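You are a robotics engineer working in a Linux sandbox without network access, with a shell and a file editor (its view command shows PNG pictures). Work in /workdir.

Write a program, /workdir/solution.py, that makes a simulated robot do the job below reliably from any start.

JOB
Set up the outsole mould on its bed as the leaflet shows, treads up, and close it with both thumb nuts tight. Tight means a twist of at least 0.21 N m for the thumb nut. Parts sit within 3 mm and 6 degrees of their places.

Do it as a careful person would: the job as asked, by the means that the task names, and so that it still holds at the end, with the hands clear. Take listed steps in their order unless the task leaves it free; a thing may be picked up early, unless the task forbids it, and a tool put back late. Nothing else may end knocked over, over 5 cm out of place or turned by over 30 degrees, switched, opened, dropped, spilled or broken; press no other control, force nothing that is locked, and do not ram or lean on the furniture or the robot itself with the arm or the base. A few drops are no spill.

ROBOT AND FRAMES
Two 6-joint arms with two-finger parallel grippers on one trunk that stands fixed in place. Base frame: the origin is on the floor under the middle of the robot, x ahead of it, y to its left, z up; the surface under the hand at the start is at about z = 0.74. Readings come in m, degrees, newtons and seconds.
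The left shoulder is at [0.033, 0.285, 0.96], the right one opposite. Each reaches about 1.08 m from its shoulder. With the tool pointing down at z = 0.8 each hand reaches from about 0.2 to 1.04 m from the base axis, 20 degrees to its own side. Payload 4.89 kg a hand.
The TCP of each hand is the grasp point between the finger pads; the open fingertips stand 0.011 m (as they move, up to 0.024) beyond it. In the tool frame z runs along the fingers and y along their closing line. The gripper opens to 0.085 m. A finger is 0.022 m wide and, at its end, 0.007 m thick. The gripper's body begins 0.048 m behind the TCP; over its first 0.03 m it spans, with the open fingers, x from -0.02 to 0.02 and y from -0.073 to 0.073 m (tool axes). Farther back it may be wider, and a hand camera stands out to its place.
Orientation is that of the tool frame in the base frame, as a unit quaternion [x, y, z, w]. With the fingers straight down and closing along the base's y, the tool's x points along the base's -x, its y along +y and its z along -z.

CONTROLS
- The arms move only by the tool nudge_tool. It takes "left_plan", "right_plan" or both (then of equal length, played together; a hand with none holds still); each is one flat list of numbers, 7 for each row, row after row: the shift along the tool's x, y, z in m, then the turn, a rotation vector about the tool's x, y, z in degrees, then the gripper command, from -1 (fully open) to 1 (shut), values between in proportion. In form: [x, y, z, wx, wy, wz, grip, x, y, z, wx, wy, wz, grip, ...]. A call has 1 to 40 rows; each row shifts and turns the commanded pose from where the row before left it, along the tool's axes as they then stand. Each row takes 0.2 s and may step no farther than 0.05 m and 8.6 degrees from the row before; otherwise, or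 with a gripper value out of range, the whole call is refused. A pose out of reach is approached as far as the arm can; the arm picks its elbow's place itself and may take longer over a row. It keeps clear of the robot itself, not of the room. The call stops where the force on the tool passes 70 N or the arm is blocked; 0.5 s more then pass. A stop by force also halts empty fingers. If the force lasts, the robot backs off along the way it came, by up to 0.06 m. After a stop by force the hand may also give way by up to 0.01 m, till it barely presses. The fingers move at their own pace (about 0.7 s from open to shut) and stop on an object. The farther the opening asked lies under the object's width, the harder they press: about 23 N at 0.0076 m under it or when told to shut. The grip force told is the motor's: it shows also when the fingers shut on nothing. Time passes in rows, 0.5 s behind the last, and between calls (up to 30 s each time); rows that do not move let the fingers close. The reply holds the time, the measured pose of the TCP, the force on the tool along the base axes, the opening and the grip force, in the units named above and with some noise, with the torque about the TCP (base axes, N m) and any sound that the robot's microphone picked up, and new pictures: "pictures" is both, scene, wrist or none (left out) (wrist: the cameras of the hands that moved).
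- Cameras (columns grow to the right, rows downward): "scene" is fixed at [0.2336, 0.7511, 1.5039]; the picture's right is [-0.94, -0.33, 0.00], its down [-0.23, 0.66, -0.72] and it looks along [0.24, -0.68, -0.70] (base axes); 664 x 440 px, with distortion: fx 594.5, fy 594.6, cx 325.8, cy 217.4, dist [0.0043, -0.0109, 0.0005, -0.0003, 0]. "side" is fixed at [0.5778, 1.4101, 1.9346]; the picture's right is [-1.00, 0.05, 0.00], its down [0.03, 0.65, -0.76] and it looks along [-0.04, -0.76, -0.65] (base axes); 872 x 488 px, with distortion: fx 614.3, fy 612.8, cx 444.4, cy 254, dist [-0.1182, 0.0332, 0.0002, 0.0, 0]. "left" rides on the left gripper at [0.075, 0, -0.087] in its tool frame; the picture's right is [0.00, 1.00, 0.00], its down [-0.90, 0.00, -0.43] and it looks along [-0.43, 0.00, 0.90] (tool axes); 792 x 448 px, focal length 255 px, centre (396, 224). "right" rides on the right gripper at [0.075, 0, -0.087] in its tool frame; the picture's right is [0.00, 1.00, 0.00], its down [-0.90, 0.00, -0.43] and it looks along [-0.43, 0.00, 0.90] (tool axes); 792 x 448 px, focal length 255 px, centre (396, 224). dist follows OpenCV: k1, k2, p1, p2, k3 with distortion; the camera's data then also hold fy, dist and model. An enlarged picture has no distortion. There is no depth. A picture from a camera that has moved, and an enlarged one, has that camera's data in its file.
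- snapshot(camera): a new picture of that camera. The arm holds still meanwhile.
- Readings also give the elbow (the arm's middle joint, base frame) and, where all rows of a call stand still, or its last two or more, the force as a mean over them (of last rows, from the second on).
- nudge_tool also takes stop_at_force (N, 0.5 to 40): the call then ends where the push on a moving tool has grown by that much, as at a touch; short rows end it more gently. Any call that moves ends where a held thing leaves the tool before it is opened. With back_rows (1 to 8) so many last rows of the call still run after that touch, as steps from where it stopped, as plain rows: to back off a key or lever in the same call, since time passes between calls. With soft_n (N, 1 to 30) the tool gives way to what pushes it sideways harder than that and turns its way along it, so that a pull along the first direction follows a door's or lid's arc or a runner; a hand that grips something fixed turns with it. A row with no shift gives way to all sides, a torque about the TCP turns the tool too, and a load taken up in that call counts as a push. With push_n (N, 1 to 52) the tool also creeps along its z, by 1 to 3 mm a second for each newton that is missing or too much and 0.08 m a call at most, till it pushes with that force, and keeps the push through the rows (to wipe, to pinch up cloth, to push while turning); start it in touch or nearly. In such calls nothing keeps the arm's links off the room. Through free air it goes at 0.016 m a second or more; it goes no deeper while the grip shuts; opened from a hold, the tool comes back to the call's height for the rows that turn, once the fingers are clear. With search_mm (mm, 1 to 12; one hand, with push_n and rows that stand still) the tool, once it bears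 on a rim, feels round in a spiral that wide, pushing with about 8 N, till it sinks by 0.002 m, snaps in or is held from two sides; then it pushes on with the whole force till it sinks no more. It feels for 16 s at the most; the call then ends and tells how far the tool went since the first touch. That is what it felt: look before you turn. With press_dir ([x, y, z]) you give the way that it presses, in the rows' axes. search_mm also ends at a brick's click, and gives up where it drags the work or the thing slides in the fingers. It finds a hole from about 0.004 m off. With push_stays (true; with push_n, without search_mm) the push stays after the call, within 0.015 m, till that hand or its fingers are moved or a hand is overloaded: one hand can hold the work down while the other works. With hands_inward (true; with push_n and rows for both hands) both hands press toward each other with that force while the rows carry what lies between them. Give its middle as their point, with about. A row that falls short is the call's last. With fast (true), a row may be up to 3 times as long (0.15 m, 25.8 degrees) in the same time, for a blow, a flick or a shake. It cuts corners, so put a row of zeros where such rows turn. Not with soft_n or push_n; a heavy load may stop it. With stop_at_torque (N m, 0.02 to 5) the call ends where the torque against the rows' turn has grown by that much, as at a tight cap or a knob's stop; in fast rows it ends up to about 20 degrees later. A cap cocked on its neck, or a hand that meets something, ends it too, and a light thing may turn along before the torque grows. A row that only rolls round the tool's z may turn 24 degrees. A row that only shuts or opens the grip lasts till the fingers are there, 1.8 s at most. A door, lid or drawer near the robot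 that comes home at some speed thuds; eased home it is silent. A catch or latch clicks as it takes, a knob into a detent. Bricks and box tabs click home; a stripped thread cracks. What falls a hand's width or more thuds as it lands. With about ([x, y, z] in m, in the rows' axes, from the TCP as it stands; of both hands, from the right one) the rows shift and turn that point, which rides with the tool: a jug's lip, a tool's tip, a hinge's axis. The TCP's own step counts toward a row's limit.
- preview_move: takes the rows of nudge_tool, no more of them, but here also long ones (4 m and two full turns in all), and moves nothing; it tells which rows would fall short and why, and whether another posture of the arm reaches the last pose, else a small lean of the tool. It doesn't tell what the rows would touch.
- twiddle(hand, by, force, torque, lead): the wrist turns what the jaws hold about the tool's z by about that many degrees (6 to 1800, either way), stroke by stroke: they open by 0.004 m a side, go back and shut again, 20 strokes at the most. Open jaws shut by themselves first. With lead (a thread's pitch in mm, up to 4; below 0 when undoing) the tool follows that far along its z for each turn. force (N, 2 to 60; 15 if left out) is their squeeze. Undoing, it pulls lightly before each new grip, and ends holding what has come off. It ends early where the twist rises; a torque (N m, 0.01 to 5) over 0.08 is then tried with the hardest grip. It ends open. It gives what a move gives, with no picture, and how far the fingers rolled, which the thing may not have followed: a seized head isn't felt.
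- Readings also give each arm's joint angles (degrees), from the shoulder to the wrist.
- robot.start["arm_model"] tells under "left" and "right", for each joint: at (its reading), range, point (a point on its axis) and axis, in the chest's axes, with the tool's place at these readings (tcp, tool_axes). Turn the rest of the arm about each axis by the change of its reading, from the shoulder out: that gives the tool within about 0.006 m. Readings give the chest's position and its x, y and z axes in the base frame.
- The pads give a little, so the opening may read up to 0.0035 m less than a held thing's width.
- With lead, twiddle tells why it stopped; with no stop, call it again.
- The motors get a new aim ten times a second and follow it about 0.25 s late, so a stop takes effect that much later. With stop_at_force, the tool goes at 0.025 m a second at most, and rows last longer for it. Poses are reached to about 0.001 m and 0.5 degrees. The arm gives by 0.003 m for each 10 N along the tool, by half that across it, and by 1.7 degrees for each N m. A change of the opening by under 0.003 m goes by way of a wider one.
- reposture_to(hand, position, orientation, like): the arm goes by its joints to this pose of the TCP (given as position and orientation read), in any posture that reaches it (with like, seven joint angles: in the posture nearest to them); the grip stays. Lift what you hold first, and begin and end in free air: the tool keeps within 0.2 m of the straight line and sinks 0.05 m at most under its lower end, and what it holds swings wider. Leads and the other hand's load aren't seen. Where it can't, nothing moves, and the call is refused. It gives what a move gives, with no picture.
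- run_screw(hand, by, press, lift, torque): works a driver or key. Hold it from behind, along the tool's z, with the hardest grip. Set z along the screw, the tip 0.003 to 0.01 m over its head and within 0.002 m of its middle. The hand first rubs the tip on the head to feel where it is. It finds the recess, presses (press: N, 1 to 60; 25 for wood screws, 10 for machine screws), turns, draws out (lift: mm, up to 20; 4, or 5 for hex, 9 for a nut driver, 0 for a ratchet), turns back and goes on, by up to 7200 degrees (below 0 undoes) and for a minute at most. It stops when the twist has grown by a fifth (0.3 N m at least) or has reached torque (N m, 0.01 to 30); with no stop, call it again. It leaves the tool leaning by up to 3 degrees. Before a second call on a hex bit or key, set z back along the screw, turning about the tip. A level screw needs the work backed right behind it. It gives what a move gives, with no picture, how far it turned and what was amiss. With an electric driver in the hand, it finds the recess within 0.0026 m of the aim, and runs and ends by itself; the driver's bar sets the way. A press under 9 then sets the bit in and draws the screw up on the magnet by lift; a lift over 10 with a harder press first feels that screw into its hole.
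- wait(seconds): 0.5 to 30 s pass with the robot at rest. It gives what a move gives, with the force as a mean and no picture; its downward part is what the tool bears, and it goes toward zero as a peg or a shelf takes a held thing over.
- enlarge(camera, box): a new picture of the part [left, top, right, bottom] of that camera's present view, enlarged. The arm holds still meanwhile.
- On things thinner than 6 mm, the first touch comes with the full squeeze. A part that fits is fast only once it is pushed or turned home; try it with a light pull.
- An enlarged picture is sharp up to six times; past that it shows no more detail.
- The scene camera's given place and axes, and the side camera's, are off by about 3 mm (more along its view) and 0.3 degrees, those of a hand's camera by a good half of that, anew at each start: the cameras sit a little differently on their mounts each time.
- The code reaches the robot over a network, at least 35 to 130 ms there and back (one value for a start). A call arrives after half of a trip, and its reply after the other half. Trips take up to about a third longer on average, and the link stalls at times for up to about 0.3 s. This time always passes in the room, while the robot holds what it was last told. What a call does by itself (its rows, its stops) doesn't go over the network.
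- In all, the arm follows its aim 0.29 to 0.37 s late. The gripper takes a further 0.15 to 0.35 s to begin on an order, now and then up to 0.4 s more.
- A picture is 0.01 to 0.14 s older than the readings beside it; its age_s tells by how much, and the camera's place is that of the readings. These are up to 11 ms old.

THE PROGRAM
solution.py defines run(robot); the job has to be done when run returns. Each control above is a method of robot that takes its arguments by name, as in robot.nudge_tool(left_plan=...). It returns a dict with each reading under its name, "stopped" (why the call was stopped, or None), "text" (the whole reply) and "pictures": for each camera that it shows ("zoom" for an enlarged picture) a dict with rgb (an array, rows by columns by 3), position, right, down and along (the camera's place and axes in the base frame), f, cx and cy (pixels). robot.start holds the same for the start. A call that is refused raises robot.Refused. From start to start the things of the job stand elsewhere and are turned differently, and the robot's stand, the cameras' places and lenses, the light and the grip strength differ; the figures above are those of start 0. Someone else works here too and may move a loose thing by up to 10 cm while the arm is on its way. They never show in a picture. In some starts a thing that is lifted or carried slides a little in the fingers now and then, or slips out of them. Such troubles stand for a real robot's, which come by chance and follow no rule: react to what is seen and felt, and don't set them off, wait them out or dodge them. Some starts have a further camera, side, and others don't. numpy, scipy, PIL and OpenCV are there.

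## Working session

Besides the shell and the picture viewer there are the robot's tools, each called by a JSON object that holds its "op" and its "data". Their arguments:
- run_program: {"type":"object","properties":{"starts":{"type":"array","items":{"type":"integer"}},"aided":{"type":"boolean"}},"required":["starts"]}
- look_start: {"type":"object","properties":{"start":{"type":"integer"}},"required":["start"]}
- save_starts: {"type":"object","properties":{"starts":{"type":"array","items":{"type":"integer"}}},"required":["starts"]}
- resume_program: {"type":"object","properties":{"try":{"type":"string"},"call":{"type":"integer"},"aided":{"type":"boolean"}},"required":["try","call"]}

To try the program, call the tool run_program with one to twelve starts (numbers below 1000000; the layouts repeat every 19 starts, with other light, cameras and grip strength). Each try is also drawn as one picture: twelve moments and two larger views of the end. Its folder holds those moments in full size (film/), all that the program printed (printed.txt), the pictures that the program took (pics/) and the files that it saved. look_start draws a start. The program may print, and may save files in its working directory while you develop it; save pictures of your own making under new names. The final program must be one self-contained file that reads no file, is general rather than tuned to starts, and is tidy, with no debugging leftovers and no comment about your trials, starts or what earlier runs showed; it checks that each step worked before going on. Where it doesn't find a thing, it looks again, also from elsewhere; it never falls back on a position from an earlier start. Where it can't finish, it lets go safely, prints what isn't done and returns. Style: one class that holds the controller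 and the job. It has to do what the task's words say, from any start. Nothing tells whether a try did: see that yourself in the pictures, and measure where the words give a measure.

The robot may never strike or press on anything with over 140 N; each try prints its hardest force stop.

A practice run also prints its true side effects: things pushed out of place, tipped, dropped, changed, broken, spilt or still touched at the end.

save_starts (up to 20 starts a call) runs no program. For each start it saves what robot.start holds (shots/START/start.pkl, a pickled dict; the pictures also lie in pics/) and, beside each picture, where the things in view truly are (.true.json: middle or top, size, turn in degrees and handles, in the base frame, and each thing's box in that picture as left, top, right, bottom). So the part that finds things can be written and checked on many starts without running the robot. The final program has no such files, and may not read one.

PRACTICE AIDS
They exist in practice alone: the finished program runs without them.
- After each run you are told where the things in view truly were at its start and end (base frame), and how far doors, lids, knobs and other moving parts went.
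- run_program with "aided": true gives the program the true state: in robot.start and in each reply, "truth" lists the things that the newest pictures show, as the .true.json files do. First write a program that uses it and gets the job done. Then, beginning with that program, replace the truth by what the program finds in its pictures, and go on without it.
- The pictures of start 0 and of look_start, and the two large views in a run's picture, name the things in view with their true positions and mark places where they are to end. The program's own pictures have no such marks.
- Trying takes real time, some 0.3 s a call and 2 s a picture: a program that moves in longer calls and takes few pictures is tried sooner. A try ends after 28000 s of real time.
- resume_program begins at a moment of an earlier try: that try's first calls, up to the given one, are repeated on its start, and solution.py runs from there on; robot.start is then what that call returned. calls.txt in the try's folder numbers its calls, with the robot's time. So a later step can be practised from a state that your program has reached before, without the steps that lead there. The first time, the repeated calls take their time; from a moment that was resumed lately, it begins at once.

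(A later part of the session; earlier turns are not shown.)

```bash
cd /workdir; cat src/a_geometry.py src/b_shapes.py
```

```text
"""Sets up the outsole mould as its leaflet shows and closes it with both thumb nuts.

The hand cameras are calibrated on the bed. Parts are found, and measured on the table, in the
fingers and in their places, by fitting their edges to pictures. Poses are 4 x 4 matrices in the
base frame, in metres; the drawings of the parts are in millimetres.
"""
import re
from collections import Counter
from contextlib import suppress
from functools import lru_cache
from itertools import compress, islice, product
from types import SimpleNamespace as Record

import cv2
import numpy as np
from scipy.fft import fft2, ifft2
from scipy.interpolate import splev, splprep
from scipy.optimize import linprog
from scipy.spatial.transform import Rotation

MM = 1e-3
UP = np.array([0.0, 0.0, 1.0])
MIRROR = np.diag([1.0, 1.0, -1.0, 1.0])
FLAT = 1e3


# ---------------------------------------------------------------- poses

def pose(position=(0, 0, 0), turn=(0, 0, 0)):
    """A pose from a position and a rotation vector in degrees."""
    matrix = np.eye(4)
    matrix[:3, :3] = cv2.Rodrigues(np.radians(np.array(turn, float)))[0]
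    matrix[:3, 3] = position
    return matrix


def spin(degrees):
    return pose(turn=(0, 0, degrees))


def raised(matrix, height):
    return pose((0, 0, height)) @ matrix


def inverse(matrix):
    return np.linalg.inv(matrix)


def apply(matrix, points):
    return np.asarray(points) @ matrix[:3, :3].T + matrix[:3, 3]


def unit(vectors):
    return vectors / (np.linalg.norm(vectors, axis=-1, keepdims=True) + 1e-12)


def turn_of(matrix):
    return Rotation.from_matrix(matrix[:3, :3]).as_rotvec(degrees=True)


def angle_between(a, b):
    return np.degrees(np.arccos(np.clip(unit(a) @ unit(b), -1, 1)))


def lean_of(matrix):
    return angle_between(matrix[:3, 2], UP)


def apart(a, b):
    return np.linalg.norm(a[:3, 3] - b[:3, 3])


def screw(step):
    """The pose for a small step: three shifts in metres, three turns in radians."""
    return pose(step[:3], np.degrees(step[3:]))


# ---------------------------------------------------------------- drawings of the parts

def circle(radius, x=0.0, y=0.0):
    angle = np.linspace(0, 2 * np.pi, 48, endpoint=False)
    return np.c_[x + radius * np.cos(angle), y + radius * np.sin(angle)]


def box(x0, x1, y0, y1):
    return np.array([(x0, y0), (x1, y0), (x1, y1), (x0, y1)], float)


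def along(outline, spacing):
    """Evenly spaced points of a counter-clockwise outline, and its outward normals there."""
    loop = np.vstack([outline, outline[:1]])
    run = np.r_[0, np.cumsum(np.linalg.norm(np.diff(loop, axis=0), axis=1))]
    count = max(16, int(run[-1] / spacing))
    at = (np.arange(count) + 0.5) * run[-1] / count
    before, points, after = (np.c_[np.interp(at + d, run, loop[:, 0]), np.interp(at + d, run, loop[:, 1])]
                             for d in (-0.3, 0, 0.3))
    return points, unit(after - before)[:, ::-1] * (1, -1)


def sole(inset):
    """The outline of the bed's pocket (heel at -x), shrunk by inset."""
    knots = [(83.9, 3.8), (82, 15), (74, 26.1), (58, 33.6), (38, 36), (18, 33.9), (-6, 29.6), (-18, 28.7),
             (-42, 29.9), (-62, 26.2), (-76, 17.5), (-83.1, 0), (-76, -17.5), (-62, -26.1), (-42, -29.7),
             (-18, -28.6), (-6, -29.5), (18, -33.6), (28, -34.4), (48, -31.7), (67, -23.8), (80, -12.3),
             (83.9, 3.8)]
    curve = splprep(np.array(knots).T, s=0, per=True)[0]
    points, normals = along(np.array(splev(np.linspace(0, 1, 400, endpoint=False), curve)).T, 0.5)
    return points - inset * normals


def edge_rows(points, normals, z, face, flare, shade, soft=False):
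    """Edge samples: point, normal within the face, the face's side (+-z), how much the wall behind the edge
    flares out, +1 or -1 if the edge is known to get lighter or darker along the normal, and whether it is soft."""
    return np.c_[points, np.full(len(points), z), normals, np.tile((face, flare, shade, soft), (len(points), 1))]


def rim(outline, z, face=1, shade=0, spacing=2.0, flare=0.0):
    return edge_rows(*along(outline, spacing), z, face, flare, shade)


def shoulder(outline, z, face, flare):
    """The soft edge between a wall and its chamfer, which shows only in outline."""
    return edge_rows(*along(outline, 1.2), z, face, flare, 0, soft=True)


def mark(outline, z, face=1, shade=0, spacing=2.0):
    """An edge within a face, which shows only from that side."""
    return rim(outline, z, face, shade, spacing, FLAT)


def tread(outline):
    """Both edges of the dark wavy ribs within the outline of an insert."""
    y = np.arange(-36, 36, 2.0)
    phase = 2 * np.pi * (y + 0.15) / 23.3
    normals = unit(np.c_[np.ones_like(y), -2.1 * 2 * np.pi / 23.3 * np.cos(phase)])
    rows = np.vstack([edge_rows(np.c_[x + 2.1 * np.sin(phase) + 1.39 * side, y], side * normals, 15.5, 1, FLAT, 1)
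                      for x in np.delete(-79.85 + 7.2 * np.arange(23), (7, 15)) for side in (-1, 1)])
    depth = np.array([cv2.pointPolygonTest(outline.astype(np.float32), tuple(row[:2]), True) for row in rows])
    return rows[(depth > 3) & (np.hypot(*(rows[:, :2] - BUTTON_HOLE).T) > 12.5)]


def make_shape(name, prisms, edges=(), barrels=(), grips=(), colour=None, patches=(), origin=(0, 0), seat=0, hinge=0):
    """A shape about its own origin, which lies at origin and height seat in the bed's frame.

    prisms: (outline, foot, top) that make up its body; barrels: (radius, foot, top) of a round part;
    grips: (x, y, direction of closing, width, depth below the top); patches: spots that show its colour;
    hinge: the direction of the axis about which it can be tipped to stand on its side.
    """
    shift = np.array([*origin, 0.0])
    solids, hull = [], []
    for outline, foot, top in prisms:
        outline = outline - shift[:2]
        corner = outline.min(0) - 40
        inside = np.ones(np.ceil((outline.max(0) + 40 - corner) * 2).astype(int)[::-1], np.uint8)
        cv2.fillPoly(inside, [np.round((outline - corner) * 2).astype(np.int32)], 0)
        solids.append(Record(corner=corner * MM, foot=foot * MM, top=top * MM,
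                             distance=cv2.distanceTransform(inside, cv2.DIST_L2, 5) * 0.5 * MM))
        points = along(outline, 8)[0]
        hull += [np.c_[points, np.full(len(points), z)] * MM for z in (foot, top)]
    rows, top = np.vstack(edges) if edges else np.zeros((0, 9)), max(prism[2] for prism in prisms)
    return Record(name=name, solids=solids, hull=np.vstack(hull), colour=colour,
                  size=np.linalg.norm(np.vstack(hull), axis=1).max(), height=top * MM,
                  points=(rows[:, :3] - shift) * MM, normals=np.c_[rows[:, 3:5], np.zeros(len(rows))],
                  face=rows[:, 5], flare=rows[:, 6], shade=rows[:, 7], soft=rows[:, 8] > 0,
                  barrels=np.array(barrels) * MM, round=len(barrels) > 0, home=pose(np.array([*origin, seat]) * MM),
                  patches=(np.reshape(patches, (-1, 3)) - shift) * MM, hinge=spin(hinge)[:3, 0],
                  grips=[Record(point=(np.array([x, y, top - depth / 2]) - shift) * MM, bite=depth / 2 * MM,
                                closing=spin(direction)[:3, 0], width=width * MM)
                         for x, y, direction, width, depth in grips])


def make_insert(name, x0, x1, hinge, grips, holes=()):
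    outline = sole(1.6)
    outline = outline[(outline[:, 0] >= x0) & (outline[:, 0] <= x1)]
    edges = [tread(outline), rim(outline, 14.6), rim(outline, 0.4, -1)]
    edges += [mark(hole, z, face) for hole in holes for z, face in ((15, 1), (0, -1))]
    return make_shape(name, [(outline, 0, 16)], edges, grips=grips, colour="steel", origin=((x0 + x1) / 2, 0),
                      patches=[(x, y, 15) for x, y in circle(15, (x0 + x1) / 2)[::3]], seat=BED_TOP - POCKET,
                      hinge=hinge)


def make_ring(name, side, colour):
    inner = sole(0)
    inner = inner[inner[:, 1] * side > 0.5]
    inner = inner[np.argsort(-np.arctan2(inner[:, 1] * side, inner[:, 0]))]
    outer = np.array([(99.6, 0.4), (99.6, 57), (95, 61.6), (-95, 61.6), (-99.6, 57), (-99.6, 0.4)]) * (1, side)
    outline = np.vstack([inner, outer])[::side]
    edges = [rim(outline, 19.8, spacing=3), rim(outline, 0.3, -1, spacing=8)]
    edges += [mark(circle(7, x, 47 * side), 20) for x in (-78, 78)]
    grips = [(-11, 45.3 * side, 90, 33.4, 7.5), (36, 48.3 * side, 90, 27.5, 7.5), (-44, 45.5 * side, 90, 33, 7.5)]
    return make_shape(name, [(outline, 0, 20)], edges, grips=grips, colour=colour, origin=(0, 31 * side),
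                      patches=[(x, 50 * side, 20) for x in range(-60, 61, 20)], seat=BED_TOP)


def make_lid():
    quarter = np.array([(135.6, 6), (132.5, 14.5), (124, 17.6), (99.6, 17.6), (99.6, 57), (95, 61.6)])
    half = np.vstack([quarter, quarter[::-1] * (-1, 1)])
    outline, handle = np.vstack([half, -half]), box(-22, 34, -10, 10)
    holes = [circle(7.15, *at) for at in PIN_HOLES] + [circle(5.8, *at) for at in STUDS]
    edges = [rim(outline, 6.8, spacing=5), rim(handle, 32.3), mark(circle(6.8, *SPRUE_HOLE), 7, spacing=0.7)]
    edges += [mark(hole, 7) for hole in holes]
    return make_shape("lid", [(outline, 0, 7), (handle, 7, 33)], edges, seat=BED_TOP + 20, colour="black",
                      grips=[(2, 0, 90, 20, 20), (6, 0, 0, 56, 20)], patches=[(x, 0, 33) for x in (-14, 6, 26)])


def make_round(name, barrels, edges, depth, colour, patch_radius):
    radius, bottom, top = barrels[0]
    return make_shape(name, [(circle(r), foot, top) for r, foot, top in barrels], edges, barrels,
                      [(0, 0, direction, 2 * radius, depth) for direction in range(0, 180, 15)], colour,
                      [(x, y, z) for x, y in circle(patch_radius)[::8] for z in np.linspace(bottom + 2, top - 2, 3)])


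def make_bed():
    plate, chamfer = box(-145, 145, -75, 75), 0.8
    edges = [rim(plate, BED_TOP - chamfer, shade=1, spacing=6), mark(sole(0.3), BED_TOP - chamfer, shade=1, spacing=4)]
    edges += [mark(circle(6.8, *at), BED_TOP - chamfer, shade=1) for at in PIN_HOLES]
    edges += [mark(circle(3, *at), STUD_TOP, shade=-1) for at in STUDS]
    bolts = [(circle(5, x, y), 0, BED_TOP + 3) for x in (-135, 135) for y in (-63, 63)]
    studs = [(circle(4, *at), 0, STUD_TOP) for at in STUDS]
    return make_shape("bed", [(plate, 0, BED_TOP)] + studs + bolts, edges)


TABLE = 0.74
BED_TOP, STUD_TOP, POCKET, PIN_DEPTH = 25, 64.8, 6, 12
PIN_HOLES = [(-78, 47), (78, 47), (-78, -47), (78, -47)]
STUDS = [(-118, 0), (118, 0)]
BUTTON_HOLE, SPRUE_HOLE = (-0.9, 0), (-60, 0)

BED = make_bed()
HEEL = make_insert("heel insert", -81.6, -29.2, 90, [(-55.3, 0, 0, 52, 8), (-42, 0, 90, 56.6, 8)])
ARCH = make_insert("arch insert", -28.3, 26.8, -5.6, [(-16, 0, 90, 56.5, 8), (-0.7, 0, 0, 55, 8)],
                   [circle(8.6, *BUTTON_HOLE)])
TOE = make_insert("toe insert", 27.5, 82.4, -90, [(55, 3, 0, 54.7, 8), (40.5, 0.8, 90, 67.2, 8)])
BLUE_RING = make_ring("blue side ring", 1, "blue")
YELLOW_RING = make_ring("yellow side ring", -1, "yellow")
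LID = make_lid()
BUTTON = make_round("size button", [(7.5, 0, 19)], [rim(circle(7.4), 18.6), rim(circle(7.4), 0.7, -1)],
                    8, "orange", 5.5)
PIN = make_round("guide pin", [(5.95, 3.6, 42.4), (4.2, 0, 46)],
                 [rim(circle(4.2), 45.6, flare=0.6), shoulder(circle(5.9), 42.4, 1, 0.6),
                  rim(circle(4.2), 0.4, -1, flare=0.6), shoulder(circle(5.9), 3.6, -1, 0.6)], 22, "steel", 2)
BUSH = make_round("sprue bush", [(11, 7, 19), (6, 0, 7)],
                  [rim(circle(10.8), 18.8), mark(circle(5), 19), rim(circle(10.9), 7.2, -1), mark(circle(5.5), 0, -1)],
                  9.5, "yellow", 8)
NUT = make_round("thumb nut", [(14.7, 5, 16), (9, 0, 5)],
                 [rim(circle(14.6), 15.7), mark(circle(4.4), 16), rim(circle(14.6), 5.3, -1),
                  mark(circle(9), 0, -1), mark(circle(4.4), 0, -1)], 10, "black", 10)

INSERTS = (HEEL, ARCH, TOE)

# Bounds on a colour's tint: its lightness, red against green and red against blue.
COLOURS = {"steel": ((-1.3, -0.25, -0.6), (9, 0.2, 0.35)), "black": ((-9, -0.3, -0.6), (-0.55, 0.25, 0.3)),
           "blue": ((-9, -9, -9), (9, 0, -0.25)), "yellow": ((-9, -0.2, 0.15), (9, 0.37, 9)),
           "orange": ((-9, 0.3, 0.3), (9, 9, 9))}


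def make_seat(shape, at=(0, 0), height=0, entry=0, drop=0, thread=0, on=None):
    """A part's place, on the bed or on another part. Entry is how far above it the part first engages. The last
    of the way may be a drop, where the fingers cannot follow, or a thread."""
    return Record(shape=shape, pose=pose(np.array([*at, height]) * MM) @ shape.home, entry=entry * MM,
                  drop=drop * MM, thread=thread * MM, on=on)


# The steps of the leaflet, in its order.
SEATS = ([make_seat(HEEL, entry=POCKET), make_seat(TOE, entry=POCKET), make_seat(ARCH, entry=16),
          make_seat(BUTTON, BUTTON_HOLE, BED_TOP - POCKET, entry=16, drop=7, on=ARCH)]
         + [make_seat(PIN, at, BED_TOP - PIN_DEPTH, entry=PIN_DEPTH) for at in PIN_HOLES]
         + [make_seat(ring, entry=46 - PIN_DEPTH) for ring in (BLUE_RING, YELLOW_RING)]
         + [make_seat(LID, entry=21), make_seat(BUSH, SPRUE_HOLE, BED_TOP + 20, entry=7, on=LID)]
         + [make_seat(NUT, at, BED_TOP + 27, entry=STUD_TOP - BED_TOP - 27, thread=8) for at in STUDS])
THREAD_PITCH = 1.25

# A nut is tight at 0.21 N m. It is turned with up to TWIST, and has to stand PROOF_TWIST, well clear of the noise.
TWIST, PROOF_TWIST = 0.4, 0.3

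# What stands fixed at the station, in the bed's frame, and the walls behind it and at its toe end.
LEAFLET_PROFILE = np.array([(190, 0), (410, 0), (410, 275), (360, 275), (190, 35)], float)
FIXTURES = [(make_shape("pin rack", [(box(180, 438, 20, 62), 0, 16)]), np.eye(4)),
            (make_shape("trial outsoles", [(box(350, 535, 205, 390), 0, 10)]), np.eye(4)),
            (make_shape("leaflet", [(LEAFLET_PROFILE, -165, 345)]), pose(turn=np.full(3, 120 / np.sqrt(3))))]
SIDE_WALL, BACK_WALL, TABLE_FRONT = 0.6, 0.42, -0.385


def distance_to(shape, matrix, points):
    """How far each point is from the body of the shape at that pose; 0 inside."""
    local = apply(inverse(matrix), points)
    nearest = np.full(local.shape[:-1], np.inf)
    for solid in shape.solids:
        cell = (local[..., :2] - solid.corner) / (0.5 * MM)
        index = np.clip(cell.round(), 0, np.array(solid.distance.shape[::-1]) - 1).astype(int)
        beyond = np.maximum(np.linalg.norm(cell - index, axis=-1) - 1, 0) * 0.5 * MM
        over = np.maximum(0, np.maximum(local[..., 2] - solid.top, solid.foot - local[..., 2]))
        nearest = np.minimum(nearest, np.hypot(solid.distance[index[..., 1], index[..., 0]] + beyond, over))
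    return nearest


def resting(shape, tilt):
    """The pose of the shape on the table at the origin, tipped by that angle."""
    matrix = pose(turn=tilt * shape.hinge)
    return raised(matrix, TABLE - apply(matrix, shape.hull)[:, 2].min())


def rests(shape):
    """The ways in which the shape may come to lie on the table, upright first."""
    tilts = (0, 90, -90, 180) if shape in (BUSH, NUT) else (0, 90) if shape.round else (0, 180)[:1 + (shape in INSERTS)]
    return [resting(shape, tilt) for tilt in tilts]


def reversed_ends(shape, matrix):
    """The pose of a round shape turned end for end, with its main barrel in the same place."""
    return matrix @ pose((0, 0, shape.barrels[0][1:].sum()), (180, 0, 0))


def attitudes(shape, matrix):
    """Poses about the same middle: slightly turned and, for a round shape, pointing in all directions."""
    centre, turns = middle(shape, matrix), np.vstack([np.zeros(3), np.eye(3), -np.eye(3)])
    poses = [pose(centre, turn * (20 if shape.round else 8)) @ pose(-centre) @ matrix for turn in turns]
    if shape.round:
        ways = [(0, 0), (0, 180)] + [(yaw, 90) for yaw in range(0, 360, 30)]
        poses += [pose(centre, (0, 0, yaw)) @ pose(turn=(tilt, 0, 0)) @ pose((0, 0, -shape.height / 2))
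                  for yaw, tilt in ways] + [reversed_ends(shape, matrix)]
    return poses


def settled(shape, matrix, things):
    """The pose in which the shape would rest, at that spot, on the table and on the things."""
    hull, centre = apply(matrix, np.vstack([shape.hull, shape.hull * (0.6, 0.6, 1)])), middle(shape, matrix)
    heights = TABLE + np.arange(0.5, 80, 1.5) * MM
    columns = hull[:, None] * (1, 1, 0) + heights[:, None] * UP
    ground = np.max([(distance_to(other, at, columns) == 0) * heights for other, at in things], axis=(0, 2))
    arms = hull - centre
    lift, *tilt = linprog((1, 0, 0), -np.c_[np.ones(len(arms)), arms[:, 1], -arms[:, 0]],
                          hull[:, 2] - np.maximum(ground, TABLE), bounds=[(-1, 1), (-0.5, 0.5), (-0.5, 0.5)]).x
    return pose(centre + lift * UP, (*np.degrees(np.arctan(tilt)), 0)) @ pose(-centre) @ matrix


def is_buried(shape, matrix, things):
    """Whether the pose has the shape within one of the things, other than in a hole or in the bed's pocket."""
    if shape.round:
        centre = middle(shape, matrix)[None]
        return 30 < lean_of(matrix) < 150 and any(distance_to(*thing, centre) < 0.004 for thing in things)
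    core = apply(matrix, shape.patches * (1, 1, 0.55))
    return any((distance_to(*thing, core) == 0).mean() > 0.2 for thing in things)


def middle(shape, matrix):
    return apply(matrix, (0, 0, shape.height / 2))
```

```bash
cd /workdir; cat src/c_robot.py src/d_vision.py
```

```text
# ---------------------------------------------------------------- the hand and the arm

OPEN, RELEASE, FINGER_CORNER = 0.085, 0.01, 0.0093
FINGERS_DOWN = pose(turn=(0, 180, 0))
CAMERA_MOUNT = pose((0.075, 0, -0.0873), (0, -25.5, 0)) @ spin(90)
SIDE = {"left": 1, "right": -1}
ARM_BASE = np.array([0.06, 0.42, 0.96])
WRIST_RADIUS, ROLL_RANGE, MOST_LEAN = 0.06, 168, 52
WAITING_PLACE = np.array([0.33, 0.39, 1.0])
WAITING_HAND = make_shape("waiting hand", [(box(-110, 110, -85, 85), -20, 450)])

# Views of the bed as (yaw, pitch, distance, shift aside), and spots to survey as (aside, ahead) of the bed.
CALIBRATION_VIEWS = [(0, 0, 0.31, 0), (0, -25, 0.21, 0.05), (-50, 10, 0.24, -0.12), (-100, 0, 0.19, 0.03),
                     (-20, 0, 0.2, 0.14), (55, -15, 0.3, -0.08), (110, 0, 0.22, 0.06)]
SURVEY_SPOTS = [(0.12, y) for y in (0.22, 0.07, -0.08, -0.23)] + [(0.36, y) for y in (-0.23, -0.08, 0.07, 0.22)]
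THREE_SIDES = [(-0.07, 0), (0, -30), (0.07, 0)]

# Heights above the table at which a fallen part may lie.
LEVELS = (0, 0.012, 0.024, 0.036, 0.05)
RETRIES, NUT_VISITS = 6, 5

# A way of setting a part in that is more unwelcome than this is taken only if there is no other.
AWKWARD = 11


def fingertip(opening):
    """How far the fingertips stand beyond the TCP; they swing forward as they close."""
    return np.sqrt(0.05715 ** 2 - (opening / 2 - 0.0053) ** 2) - 0.0326


@lru_cache(maxsize=None)
def hand_spheres(opening):
    """Spheres (x, y, z, radius in the tool frame) that fill the hand at that opening."""
    half, tip = opening / 2 / MM, fingertip(opening) / MM
    finger = [(x, half + 3.6, tip - z, 3.6) for x in (-7.7, -3.9, 0, 3.9, 7.7) for z in (3.4, 8, 14, 20, 27, 34)]
    finger += [(x, half + 9, tip - z, 5) for x in (-3.5, 3.5) for z in (11, 18, 26, 34)]
    finger += [(x, half + y, tip - 47, 9) for x in (-9, 0, 9) for y in (7, 22)]
    finger += [(x, (1 - t) * (half + 22) + t * 61, (1 - t) * (tip - 47) - t * 72, 12) for x in (-6, 6)
               for t in (0.33, 0.67, 1)]
    finger.append((0, 18, -70, 22))
    body = [(0, 0, z, 40) for z in (-100, -130, -165, -200)] + [(0, 0, -250, 52)]
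    cameras = [(81, 0, -99, 22), (52, 0, -113, 14), (-42, 0, -92, 20), (-42, 0, -112, 20)]
    return np.vstack([finger, np.array(finger) * (1, -1, 1, 1), body, cameras]) * MM


def arm_posture(hand, tools):
    """For tool poses (n x 4 x 4): the reach that is left, the last joint's angle and the wrist's spheres."""
    base = ARM_BASE * (1, SIDE[hand], 1)
    wrist = tools[:, :3, 3] - 0.242 * tools[:, :3, 2] - base
    span = np.maximum(np.hypot(wrist[:, 0], wrist[:, 1]), 0.135)
    heading = np.arctan2(wrist[:, 1], wrist[:, 0]) + SIDE[hand] * np.arcsin(0.134 / span)
    across = np.c_[-np.sin(heading), np.cos(heading), np.zeros(len(heading))]
    ahead = unit(np.cross(tools[:, :3, 2], across))
    knuckle = wrist - 0.1 * ahead
    stretch = np.linalg.norm(knuckle + SIDE[hand] * 0.134 * across, axis=1)
    roll = np.degrees(np.arctan2((tools[:, :3, 1] * ahead).sum(1), -(tools[:, :3, 0] * ahead).sum(1)))
    centres = np.stack([knuckle + SIDE[hand] * out * across for out in (0, 0.075, 0.147)], 1) + base
    return np.minimum(0.817 - stretch, stretch - 0.17), roll, centres


def tool_pose(position, yaw=0.0, pitch=0.0):
    """Fingers down, turned by yaw about the vertical and leaning by pitch about their closing line."""
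    return pose(position, (0, 0, yaw)) @ pose(turn=(0, pitch, 0)) @ FINGERS_DOWN


def viewpoint(point, yaw, pitch, distance, aside=0.0):
    """The tool pose whose camera has the point that far off, and clear of the fingers in its picture."""
    within = CAMERA_MOUNT[:3, 3] + distance * unit(np.array([-0.18, 0, 1])) + (0, aside, 0)
    return tool_pose(point, yaw, pitch) @ pose(-within)


def grasps(shape, matrix):
    """Ways to grip the shape where it lies: the tool's pose, the width gripped and how unwelcome the way is.
    A round part on its side may lie against other things, so it gets many more."""
    if shape.round and lean_of(matrix) > 10:
        yield from corner_grasps(shape, matrix)
    if lean_of(matrix) > (170 if shape.round else 120):
        matrix = reversed_ends(shape, matrix) if shape.round else matrix @ pose((0, 0, shape.height)) @ MIRROR
    grips = [(apply(matrix, grip.point), matrix[:3, :3] @ grip.closing, grip.width, grip.bite,
              0.4 * rank * (not shape.round)) for rank, grip in enumerate(shape.grips)]
    pitches, on_side = (0, 15, -15, 30, -30, 45, -45), shape.round and lean_of(matrix) > 10
    slants = [(pitch, 0) for pitch in pitches] + [(0, 0.006), (0, -0.006)] * shape.round
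    if on_side:
        (point, _, width, bite, _), centre, axis = grips[0], middle(shape, matrix), matrix[:3, 2]
        points = [point, centre, 2 * centre - point] if shape is PIN else [point]
        grips = [(point, unit(np.cross(UP, axis)), width, bite, 0) for point in points]
        grips += [(centre, axis, shape.height, 0.005, 1), (centre, axis, shape.height, 0.007 - 0.4 * width, 4)]
        slants = list(product(pitches, (0, 0.006, -0.006, 0.01, -0.01)))
    floor = max(TABLE, apply(matrix, shape.hull)[:, 2].min())
    for (point, closing, width, bite, cost), sense, (pitch, aside) in product(grips, (1, -1), slants):
        if abs(closing[2]) < 0.6:
            tool = frame_at(point, sense * closing, np.cross(unit(np.cross(UP, closing)), closing))
            tool = tool @ pose(turn=(0, pitch, 0)) @ pose((aside, 0, bite - fingertip(width)))
            lowest = lowest_point(tool, hand_spheres(width))
            levels = [floor + 0.0015, floor + 0.003, floor + 0.0045] + [point[2] - 0.002] * int(on_side)
            for lift in {max(0, level - lowest) for level in levels}:
                yield raised(tool, lift), width, cost + (abs(pitch) / 15) ** 1.5 + 0.5 * (lift + abs(aside)) / MM


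def corner_grasps(shape, matrix):
    """Diagonal grasps on a round part that has tipped over. The fingers stay clear of the table both when the part
    lies on its side and when it stands on the far end, so they can give it a quarter turn."""
    radius, width = shape.barrels[0][0], shape.grips[0].width
    if lean_of(matrix) > 170:
        ends = equivalents(shape, matrix @ pose((0, 0, shape.height), (180, 0, 0)))
    else:
        ends = [matrix, reversed_ends(shape, matrix)][:1 + (shape is PIN)]
        ends = [frame_at(end[:3, 3], unit(np.cross(end[:3, 2], UP)), end[:3, 2]) for end in ends]
    tip = pose((FINGER_CORNER - radius, 0, max(FINGER_CORNER, shape.height - 0.02)), (0, -135, 0))
    for end, roll in product(ends, (0, 180)):
        yield end @ tip @ spin(roll) @ pose((0, 0, -fingertip(width))), width, 2.0


def frame_at(point, y_axis, z_axis):
    matrix = pose(point)
    matrix[:3, :3] = np.c_[np.cross(y_axis, z_axis), y_axis, z_axis]
    return matrix


def lowest_point(tool, spheres):
    return (apply(tool, spheres[:, :3])[:, 2] - spheres[:, 3]).min()


def equivalents(shape, matrix):
    """All poses in which the shape fills the same place."""
    poses = [matrix @ spin(angle) for angle in (range(0, 360, 15) if shape.round else [0])]
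    return poses + [reversed_ends(shape, at) for at in poses if shape is PIN]


def is_coaxial(grasp):
    """Whether rolling the tool turns the gripped part about its own axis."""
    return lean_of(grasp.hold) > 176 and np.hypot(*grasp.hold[:2, 3]) < 0.003


def is_alike(grasp, other):
    """Whether two grasps have the same hand hold the same part in about the same way."""
    return grasp.hand == other.hand and grasp.part.shape is other.part.shape \
        and np.trace(grasp.hold[:3, :3].T @ other.hold[:3, :3]) > 2.9


def leanings(grasp, matrix):
    """The equivalent poses of a gripped part, and how far the fingers lean from the vertical in each."""
    poses = np.array(equivalents(grasp.part.shape, matrix))
    return poses, np.degrees(np.arccos(np.clip(-(poses @ inverse(grasp.hold))[:, 2, 2], -1, 1)))


def yaw_and_lean(tool):
    """The tool's turn about its fingers, and the rotation vector by which they then lean from the vertical."""
    upright = tool @ FINGERS_DOWN
    yaw = np.degrees(np.arctan2(upright[1, 0] - upright[0, 1], upright[0, 0] + upright[1, 1]))
    return yaw, turn_of(upright @ spin(-yaw))


def glide(start, goal, extra_turn=0.0, step=0.04, step_degrees=8.0):
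    """Tool poses on the straight line from start to goal, with a gentle start and stop."""
    (yaw0, lean0), (yaw1, lean1) = yaw_and_lean(start), yaw_and_lean(goal)
    sweep, tilt = (yaw1 - yaw0 + 180) % 360 - 180 + extra_turn, np.linalg.norm(lean1 - lean0)
    need = max(apart(start, goal) / step, np.hypot(abs(sweep) + 0.4 * tilt, tilt) / step_degrees)
    count = int(np.ceil(need)) + (2 if need > 0.5 else 0)
    pace = np.minimum(np.minimum(np.arange(1, count + 1), np.arange(count, 0, -1)), 3)
    return [pose(start[:3, 3] + t * (goal[:3, 3] - start[:3, 3]), lean0 + t * (lean1 - lean0))
            @ spin(yaw0 + t * sweep) @ FINGERS_DOWN for t in np.cumsum(pace) / pace.sum()]


# ---------------------------------------------------------------- pictures

def project(view, points):
    local = apply(inverse(view.camera), points)
    return local[..., :2] / np.maximum(local[..., 2:], 1e-3) * view.f + view.centre


def in_frame(view, pixels, border=3):
    return ((pixels > border) & (pixels < np.array(view.rgb.shape[1::-1]) - 1 - border)).all(-1)


def sample(view, pixels, blur):
    """Colours at the pixels (rows x columns x 2) of the picture, smoothed over about blur pixels."""
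    level = max(0, int(round(2 * np.log2(max(blur, 0.1) / 0.8))))
    if level not in view.blurred:
        view.blurred[level] = cv2.GaussianBlur(view.rgb.astype(np.float32), (0, 0), 0.8 * 2 ** (level / 2))
    return cv2.remap(view.blurred[level], pixels.astype(np.float32), None, cv2.INTER_LINEAR,
                     borderMode=cv2.BORDER_REPLICATE)


def behind_hand(view, points):
    """Which points the camera's own hand hides."""
    spheres = hand_spheres(view.opening)
    spheres = spheres[spheres[:, 2] > -0.08]
    centres = apply(view.tool, spheres[:, :3]) - view.camera[:3, 3]
    rays = points - view.camera[:3, 3]
    depth = unit(rays) @ centres.T
    hits = (centres ** 2).sum(1) - depth ** 2 < (spheres[:, 3] + 0.8 * MM) ** 2
    return (hits & (depth < np.linalg.norm(rays, axis=1)[:, None] + 3 * MM)).any(1)


def behind_things(view, points):
    """Which points the things that are known to stand in the view hide."""
    rays = points[:, None] + np.array([[1.5], [4], [8], [16], [30]]) * MM * unit(view.camera[:3, 3] - points)[:, None]
    hidden = np.zeros(len(points), bool)
    for shape, matrix in view.things:
        hidden |= (distance_to(shape, matrix, rays) == 0).any(1)
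    return hidden


def visible_edges(shape, matrix, eye):
    """Points of the edges that show from eye, the directions across and along them, and their shades."""
    local_eye = apply(inverse(matrix), eye)
    to_eye = local_eye - shape.points
    face, wall = to_eye[:, 2] * shape.face, (to_eye * shape.normals).sum(1)
    flared = wall + shape.flare * face
    shows = np.where(shape.soft, wall * flared < 0, (face > 0) | (flared > 0))
    points, normals, shade = shape.points[shows], shape.normals[shows], shape.shade[shows]
    tangents = np.cross(UP, normals)
    for radius, foot, top in shape.barrels[:1]:
        off_axis = np.hypot(*local_eye[:2])
        if off_axis < 0.15 * abs(local_eye[2]):
            continue
        heights = np.arange(foot + MM, top, 2 * MM)
        for side in (-1, 1):
            angle = np.arctan2(local_eye[1], local_eye[0]) + side * np.arccos(radius / off_axis)
            outward = np.tile((np.cos(angle), np.sin(angle), 0), (len(heights), 1))
            points = np.vstack([points, radius * outward + heights[:, None] * UP])
            normals, tangents = np.vstack([normals, outward]), np.vstack([tangents, 0 * outward + UP])
            shade = np.r_[shade, 0 * heights]
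    across = unit(np.cross(points - local_eye, tangents))
    across *= np.where((across * normals).sum(1) < 0, -1, 1)[:, None]
    return apply(matrix, points), across @ matrix[:3, :3].T, tangents @ matrix[:3, :3].T, shade


def find_edges(view, shape, matrix, reach):
    """Looks up to reach to either side of each visible edge point for the edge in the picture.

    Gives the points, the directions looked along, the offsets found (nan for none) and the shades.
    """
    eye = view.camera[:3, 3]
    points, across, tangents, shade = visible_edges(shape, matrix, eye)
    keep = in_frame(view, project(view, points), 5) & ~behind_hand(view, points) & ~behind_things(view, points)
    points, across, tangents, shade = points[keep], across[keep], tangents[keep], shade[keep]
    if not len(points):
        return points, across, shade, shade
    pixel = np.mean((points - eye) @ view.camera[:3, 2]) / view.f
    reach = max(reach, 1.5 * pixel)
    step = max(reach / 10, pixel / 2)
    offsets = np.arange(-int(reach / step) - 2, int(reach / step) + 3) * step
    line = points[:, None] + offsets[:, None] * across[:, None]
    shift = max(0.4 * MM, pixel) * tangents[:, None]
    before, middle, after = (sample(view, project(view, line + k * shift), step / pixel) for k in (-1, 0, 1))
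    profile = (before + middle + after) / 3
    slope = profile[:, 2:] - profile[:, :-2]
    strength = np.where(shade[:, None] == 0, np.linalg.norm(slope, axis=2) / np.sqrt(3), shade[:, None] * slope.mean(2))
    peaks = (strength[:, 1:-1] >= strength[:, :-2]) & (strength[:, 1:-1] > strength[:, 2:])
    nearness = np.exp(-0.5 * (offsets[2:-2] / reach) ** 2)
    best = np.argmax(peaks * np.maximum(strength[:, 1:-1], 0) * nearness, axis=1)
    row = np.arange(len(best))
    low, peak, high = (strength[row, best + k] for k in range(3))
    offset = offsets[best + 2] + step * np.clip((high - low) / (2 * (2 * peak - low - high) + 1e-6), -0.5, 0.5)
    lengthwise = np.linalg.norm((after - before)[row, best + 2], axis=1) / np.sqrt(3) / np.linalg.norm(shift[0])
    found = peaks[row, best] & (peak > 2.5) & (lengthwise < 0.6 * peak / step)
    return points, across, np.where(found, offset, np.nan), shade


def lever(points, across, frame):
    """How much a step of the frame, in its own axes, moves each point along its direction."""
    local, direction = apply(inverse(frame), points), across @ frame[:3, :3]
    return np.c_[direction, np.cross(local, direction)]


def robust_step(matrix, offsets, scale, spread, so_far):
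    """Solves matrix @ step = offsets despite outliers; so_far + step is held to within about spread."""
    step = np.zeros(matrix.shape[1])
    for widen in (4, 2, 1, 1):
        weights = 1 / (1 + ((offsets - matrix @ step) / (widen * scale)) ** 2) / (0.6 * MM) ** 2
        step = np.linalg.solve((matrix.T * weights) @ matrix + np.diag(spread ** -2.0),
                               (matrix.T * weights) @ offsets - so_far / spread ** 2)
    return step


def spread_of(shifts, turns):
    return np.r_[np.array(shifts) * MM, np.radians(turns)]


# How far a part may be from where it is thought to be: on a level support, anywhere, and in the fingers.
RESTING, FREE = spread_of((20, 20, 0.01), (0.01, 0.01, 30)), spread_of((4, 4, 3), (5, 5, 10))
GRIPPED, SUNK = spread_of((0.5, 0.5, 0.3), (0.3, 0.5, 0.5)), spread_of((0.1, 0.7, 1.5), (0.1, 0.2, 0.2))
SWUNG = spread_of((2, 0.5, 2), (0.5, 4, 0.5))
SEATED = spread_of((2, 2, 2), (2, 2, 2))
WIDE = (6, 4, 3, 2, 1.2, 0.8)


def fit(views, shape, matrix, spread=RESTING, axes=np.eye(4), reaches=(3, 2, 1.2, 0.8)):
    """Moves the pose, by about spread along and about the given axes, until its edges meet the pictures'."""
    frame = axes.copy()
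    frame[:3, 3] = middle(shape, matrix)
    within, moved = inverse(frame) @ matrix, np.zeros(6)
    for reach in np.array(reaches) * MM:
        points, across, offsets, _ = map(np.concatenate, zip(*(find_edges(view, shape, frame @ within, reach)
                                                               for view in views)))
        found = np.isfinite(offsets)
        step = robust_step(lever(points[found], across[found], frame), offsets[found], reach / 4, spread, moved)
        frame, moved = frame @ screw(step), moved + step
    return frame @ within @ spin(-turn_of(inverse(matrix) @ frame @ within)[2] * shape.round)


def calibrate(views, bed):
    """The pose of the bed, and the place of each camera on its hand, that fit all these views of the bed."""
    mounts, moved = dict.fromkeys(SIDE, CAMERA_MOUNT), np.zeros(18)
    spread = np.r_[spread_of((20, 20, 5), (0.01, 0.01, 10)), np.tile(spread_of((2, 2, 4), (0.3, 0.3, 0.3)), 2)]
    for reach in np.array((6, 4, 3, 2, 1.2, 0.8, 0.8)) * MM:
        rows, offsets = [], []
        for view in views:
            view.camera = view.tool @ mounts[view.hand]
            points, across, offset, _ = find_edges(view, BED, bed, reach)
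            levers = [lever(points, across, bed)]
            levers += [-lever(points, across, view.camera) * (hand == view.hand) for hand in SIDE]
            rows.append(np.hstack(levers)[np.isfinite(offset)])
            offsets.append(offset[np.isfinite(offset)])
        step = robust_step(np.vstack(rows), np.concatenate(offsets), reach / 4, spread, moved)
        bed, moved = bed @ screw(step[:6]), moved + step
        mounts = {hand: mounts[hand] @ screw(own) for hand, own in zip(SIDE, step[6:].reshape(2, 6))}
    return bed, mounts


def edges_met(views, shape, matrix):
    """For each edge point in the views: whether the picture has an edge there, its direction and its shade."""
    _, across, offsets, shade = map(np.concatenate, zip(*(find_edges(view, shape, matrix, 1.5 * MM) for view in views)))
    enough = len(offsets) >= min(0.2 * len(shape.points), 50)
    return enough & (np.abs(np.nan_to_num(offsets, nan=1.0)) < 0.6 * MM), across, shade


def agreement(views, shape, matrix):
    """From 0 to 1, how much of the shape at that pose the pictures show."""
    met, _, shade = edges_met(views, shape, matrix)
    groups = [group for group in (shade == 0, shade != 0) if group.sum() > 0.1 * len(met)]
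    return float(np.mean([met[group].mean() for group in groups] or 0))


def agreement_all_round(views, shape, matrix):
    """Like agreement, but edges of every direction count alike, so that no straight edge passes for a part.
    A shape with corners may lack two of the eight directions."""
    met, across, _ = edges_met(views, shape, matrix)
    x, y = matrix[:2, 2 if shape.round else 0]
    sector = np.round((np.arctan2(across[:, 1], across[:, 0]) - np.arctan2(y, x)) / (np.pi / 4)) % 8
    shares = sorted(met[sector == k].sum() / ((sector == k).sum() + 1) for k in range(8))
    return float(np.mean(shares if shape.round else shares[2:]))


def top_evidence(views, shape, matrix):
    """Inserts have ribs on their top and the button its number; below, they are blank. Above 0 if the views
    bear the pose out in this, below 0 if they speak against it. Close and square views count most."""
    radii = (1, 2, 3, 4) if shape is BUTTON else (13, 16, 19) if shape in INSERTS else ()
    evidence = 0.0
    for view in views if radii else ():
        eye = apply(inverse(matrix), view.camera[:3, 3])
        top = eye[2] > shape.height / 2
        facing = abs(unit(eye - shape.height * top * UP)[2])
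        pairs = [[((x + dx) * MM, y * MM, shape.height * top) for radius in radii for x, y in circle(radius)]
                 for dx in (-1.25, 1.25)]
        pixels = project(view, apply(matrix, pairs))
        if facing > 0.15 and in_frame(view, pixels).all():
            contrast = np.percentile(np.abs(np.diff(np.log(sample(view, pixels, 0.8).mean(2) + 5), axis=0)), 75)
            weight = facing ** 2 * view.f / np.linalg.norm(eye)
            evidence += weight * min(contrast / 0.09 - 1, 1) * (1 if top else -1)
    return evidence


def right_way_round(views, shape, matrix):
    """Tells the ends of a plain cylinder apart: a button's top has the number, a pin's is the higher one."""
    wrong = top_evidence(views, shape, matrix) < 0 if shape is BUTTON else shape is PIN and lean_of(matrix) > 90
    return reversed_ends(shape, matrix) if wrong else matrix


def in_fingers(view, shape, held):
    """How well a held part shows, and its pose: as it was gripped, or else sunk or swung between the pads."""
    views, tool, pads = [view], view.tool, view.tool @ pose((0, 0, 0.012))
    gripped = fit(views, shape, held, GRIPPED, tool)
    doubts = [(gripped, 0.05 * abs((middle(shape, gripped) - middle(shape, held)) @ tool[:3, 0]) / MM)]
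    for sink in np.arange(0.003, max(0.01, 2 * shape.grips[0].bite), 0.003):
        doubts.append((fit(views, shape, raised(held, -sink), SUNK, spin(yaw_and_lean(tool)[0])), 0.06))
    for sink, swing in product((0, 0.004), (0, -6, 6, -14, 14)):
        guess = raised(pads @ pose(turn=(0, swing, 0)) @ inverse(pads) @ held, -sink)
        doubts.append((fit(views, shape, guess, SWUNG, tool), 0.28 if shape.round else 0.13))
    return max(((agreement(views, shape, at) - doubt, at) for at, doubt in doubts), key=lambda rival: rival[0])


def showing(views, shape, matrix):
    """The views that have a good part of the shape in their frame."""
    return [view for view in views if in_frame(view, project(view, apply(matrix, shape.hull))).mean() > 0.3]


def has_colour(views, shape, matrix):
    """Whether the shape's colour shows at that pose, judged against each picture's usual level."""
    ratios = []
    for view in views:
        pixels = project(view, apply(matrix, shape.patches))
        usual = np.percentile(view.rgb[::8, ::8], 70, axis=(0, 1))
        ratios += list((sample(view, pixels[None], 1)[0][in_frame(view, pixels)] + 5) / (usual + 5))
    if not ratios:
        return False
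    red, green, blue = np.log(np.median(ratios, axis=0))
    tint, (low, high) = np.array([(red + green + blue) / 3, red - green, red - blue]), COLOURS[shape.colour]
    return bool((tint > low).all() and (tint < high).all())


def gradient_field(views, height, corner, cells, cell):
    """Directions of the edges on a level plane as complex numbers: with their sense, and doubled without."""
    x, y = np.meshgrid(*(corner[k] + np.arange(cells[k]) * cell for k in (0, 1)))
    grid = np.dstack([x, y, np.full(x.shape, height)])
    signed, unsigned, total = np.zeros(x.shape, np.complex64), np.zeros(x.shape, np.complex64), 1e-6
    for view in views:
        pixels = project(view, grid)
        drop = view.camera[2, 3] - height
        colours = sample(view, pixels, 0.5 * cell * view.f / drop)
        slope = cv2.Sobel(colours, cv2.CV_32F, 1, 0, scale=0.25) + 1j * cv2.Sobel(colours, cv2.CV_32F, 0, 1, scale=0.25)
        grey, doubled = slope.mean(2), (slope ** 2).mean(2)
        weight = in_frame(view, pixels) * (drop / np.linalg.norm(grid - view.camera[:3, 3], axis=2)) ** 3
        signed += weight * grey / (np.abs(grey) + 6)
        unsigned += weight * doubled / (np.abs(doubled) + 36)
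        total = total + weight
    return signed / total, unsigned / total


def candidates(views, shape, rest, area, count):
    """The likeliest poses of the shape, lying as in rest but anywhere in the area (x0, y0, x1, y1)."""
    cell = (1 if shape.size < 0.06 else 2) * MM
    points, across, _, shade = visible_edges(shape, rest, rest[:3, 3] + 100 * UP)
    height = np.percentile(points[:, 2], 70)
    level = np.abs(points[:, 2] - height) < 4 * MM
    spots, normals = ((v[level, 0] + 1j * v[level, 1]) for v in (points - rest[:3, 3], across))
    shade = shade[level]
    half = int(np.abs(spots).max() / cell) + 2
    corner = np.array(area[:2]) - half * cell
    cells = [cv2.getOptimalDFTSize(int(extent / cell) + 2 * half) for extent in np.subtract(area[2:], area[:2])]
    spectra = [fft2(field) for field in gradient_field(views, height, corner, cells, cell)]
    groups = [(spectrum, members, power) for spectrum, members, power in zip(spectra, (shade != 0, shade == 0), (1, 2))
              if members.any()]
    sweep = 360 if not shape.round else 1 if abs(rest[2, 2]) > 0.99 else 180
    best, best_yaw = np.zeros(cells[::-1]), np.zeros(cells[::-1])
    for yaw in np.arange(0, sweep, min(10, np.degrees(2.2 / half))):
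        turned = np.exp(1j * np.radians(yaw))
        column, row = (np.round(part(spots * turned / cell)).astype(int) for part in (np.real, np.imag))
        match = 0
        for spectrum, members, power in groups:
            template = np.zeros(cells[::-1], np.complex64)
            values = (normals * turned) ** power * np.where(shade == 0, 1, shade)
            np.add.at(template, (row[members], column[members]), values[members] / members.sum())
            match = match + spectrum * np.conj(fft2(template)) / len(groups)
        score = ifft2(match).real
        best_yaw, best = np.where(score > best, yaw, best_yaw), np.maximum(score, best)
    best[:half], best[-half:], best[:, :half], best[:, -half:] = 0, 0, 0, 0
    rows, columns = np.nonzero((best > 0.1) & (best == cv2.dilate(best, np.ones((7, 7), np.uint8))))
    order = np.argsort(-best[rows, columns])[:count]
    flat = pose((*-rest[:2, 3], 0)) @ rest
    return [pose((*(corner + cell * np.array([c, r])), 0), (0, 0, best_yaw[r, c])) @ flat
            for r, c in zip(rows[order], columns[order])]
```

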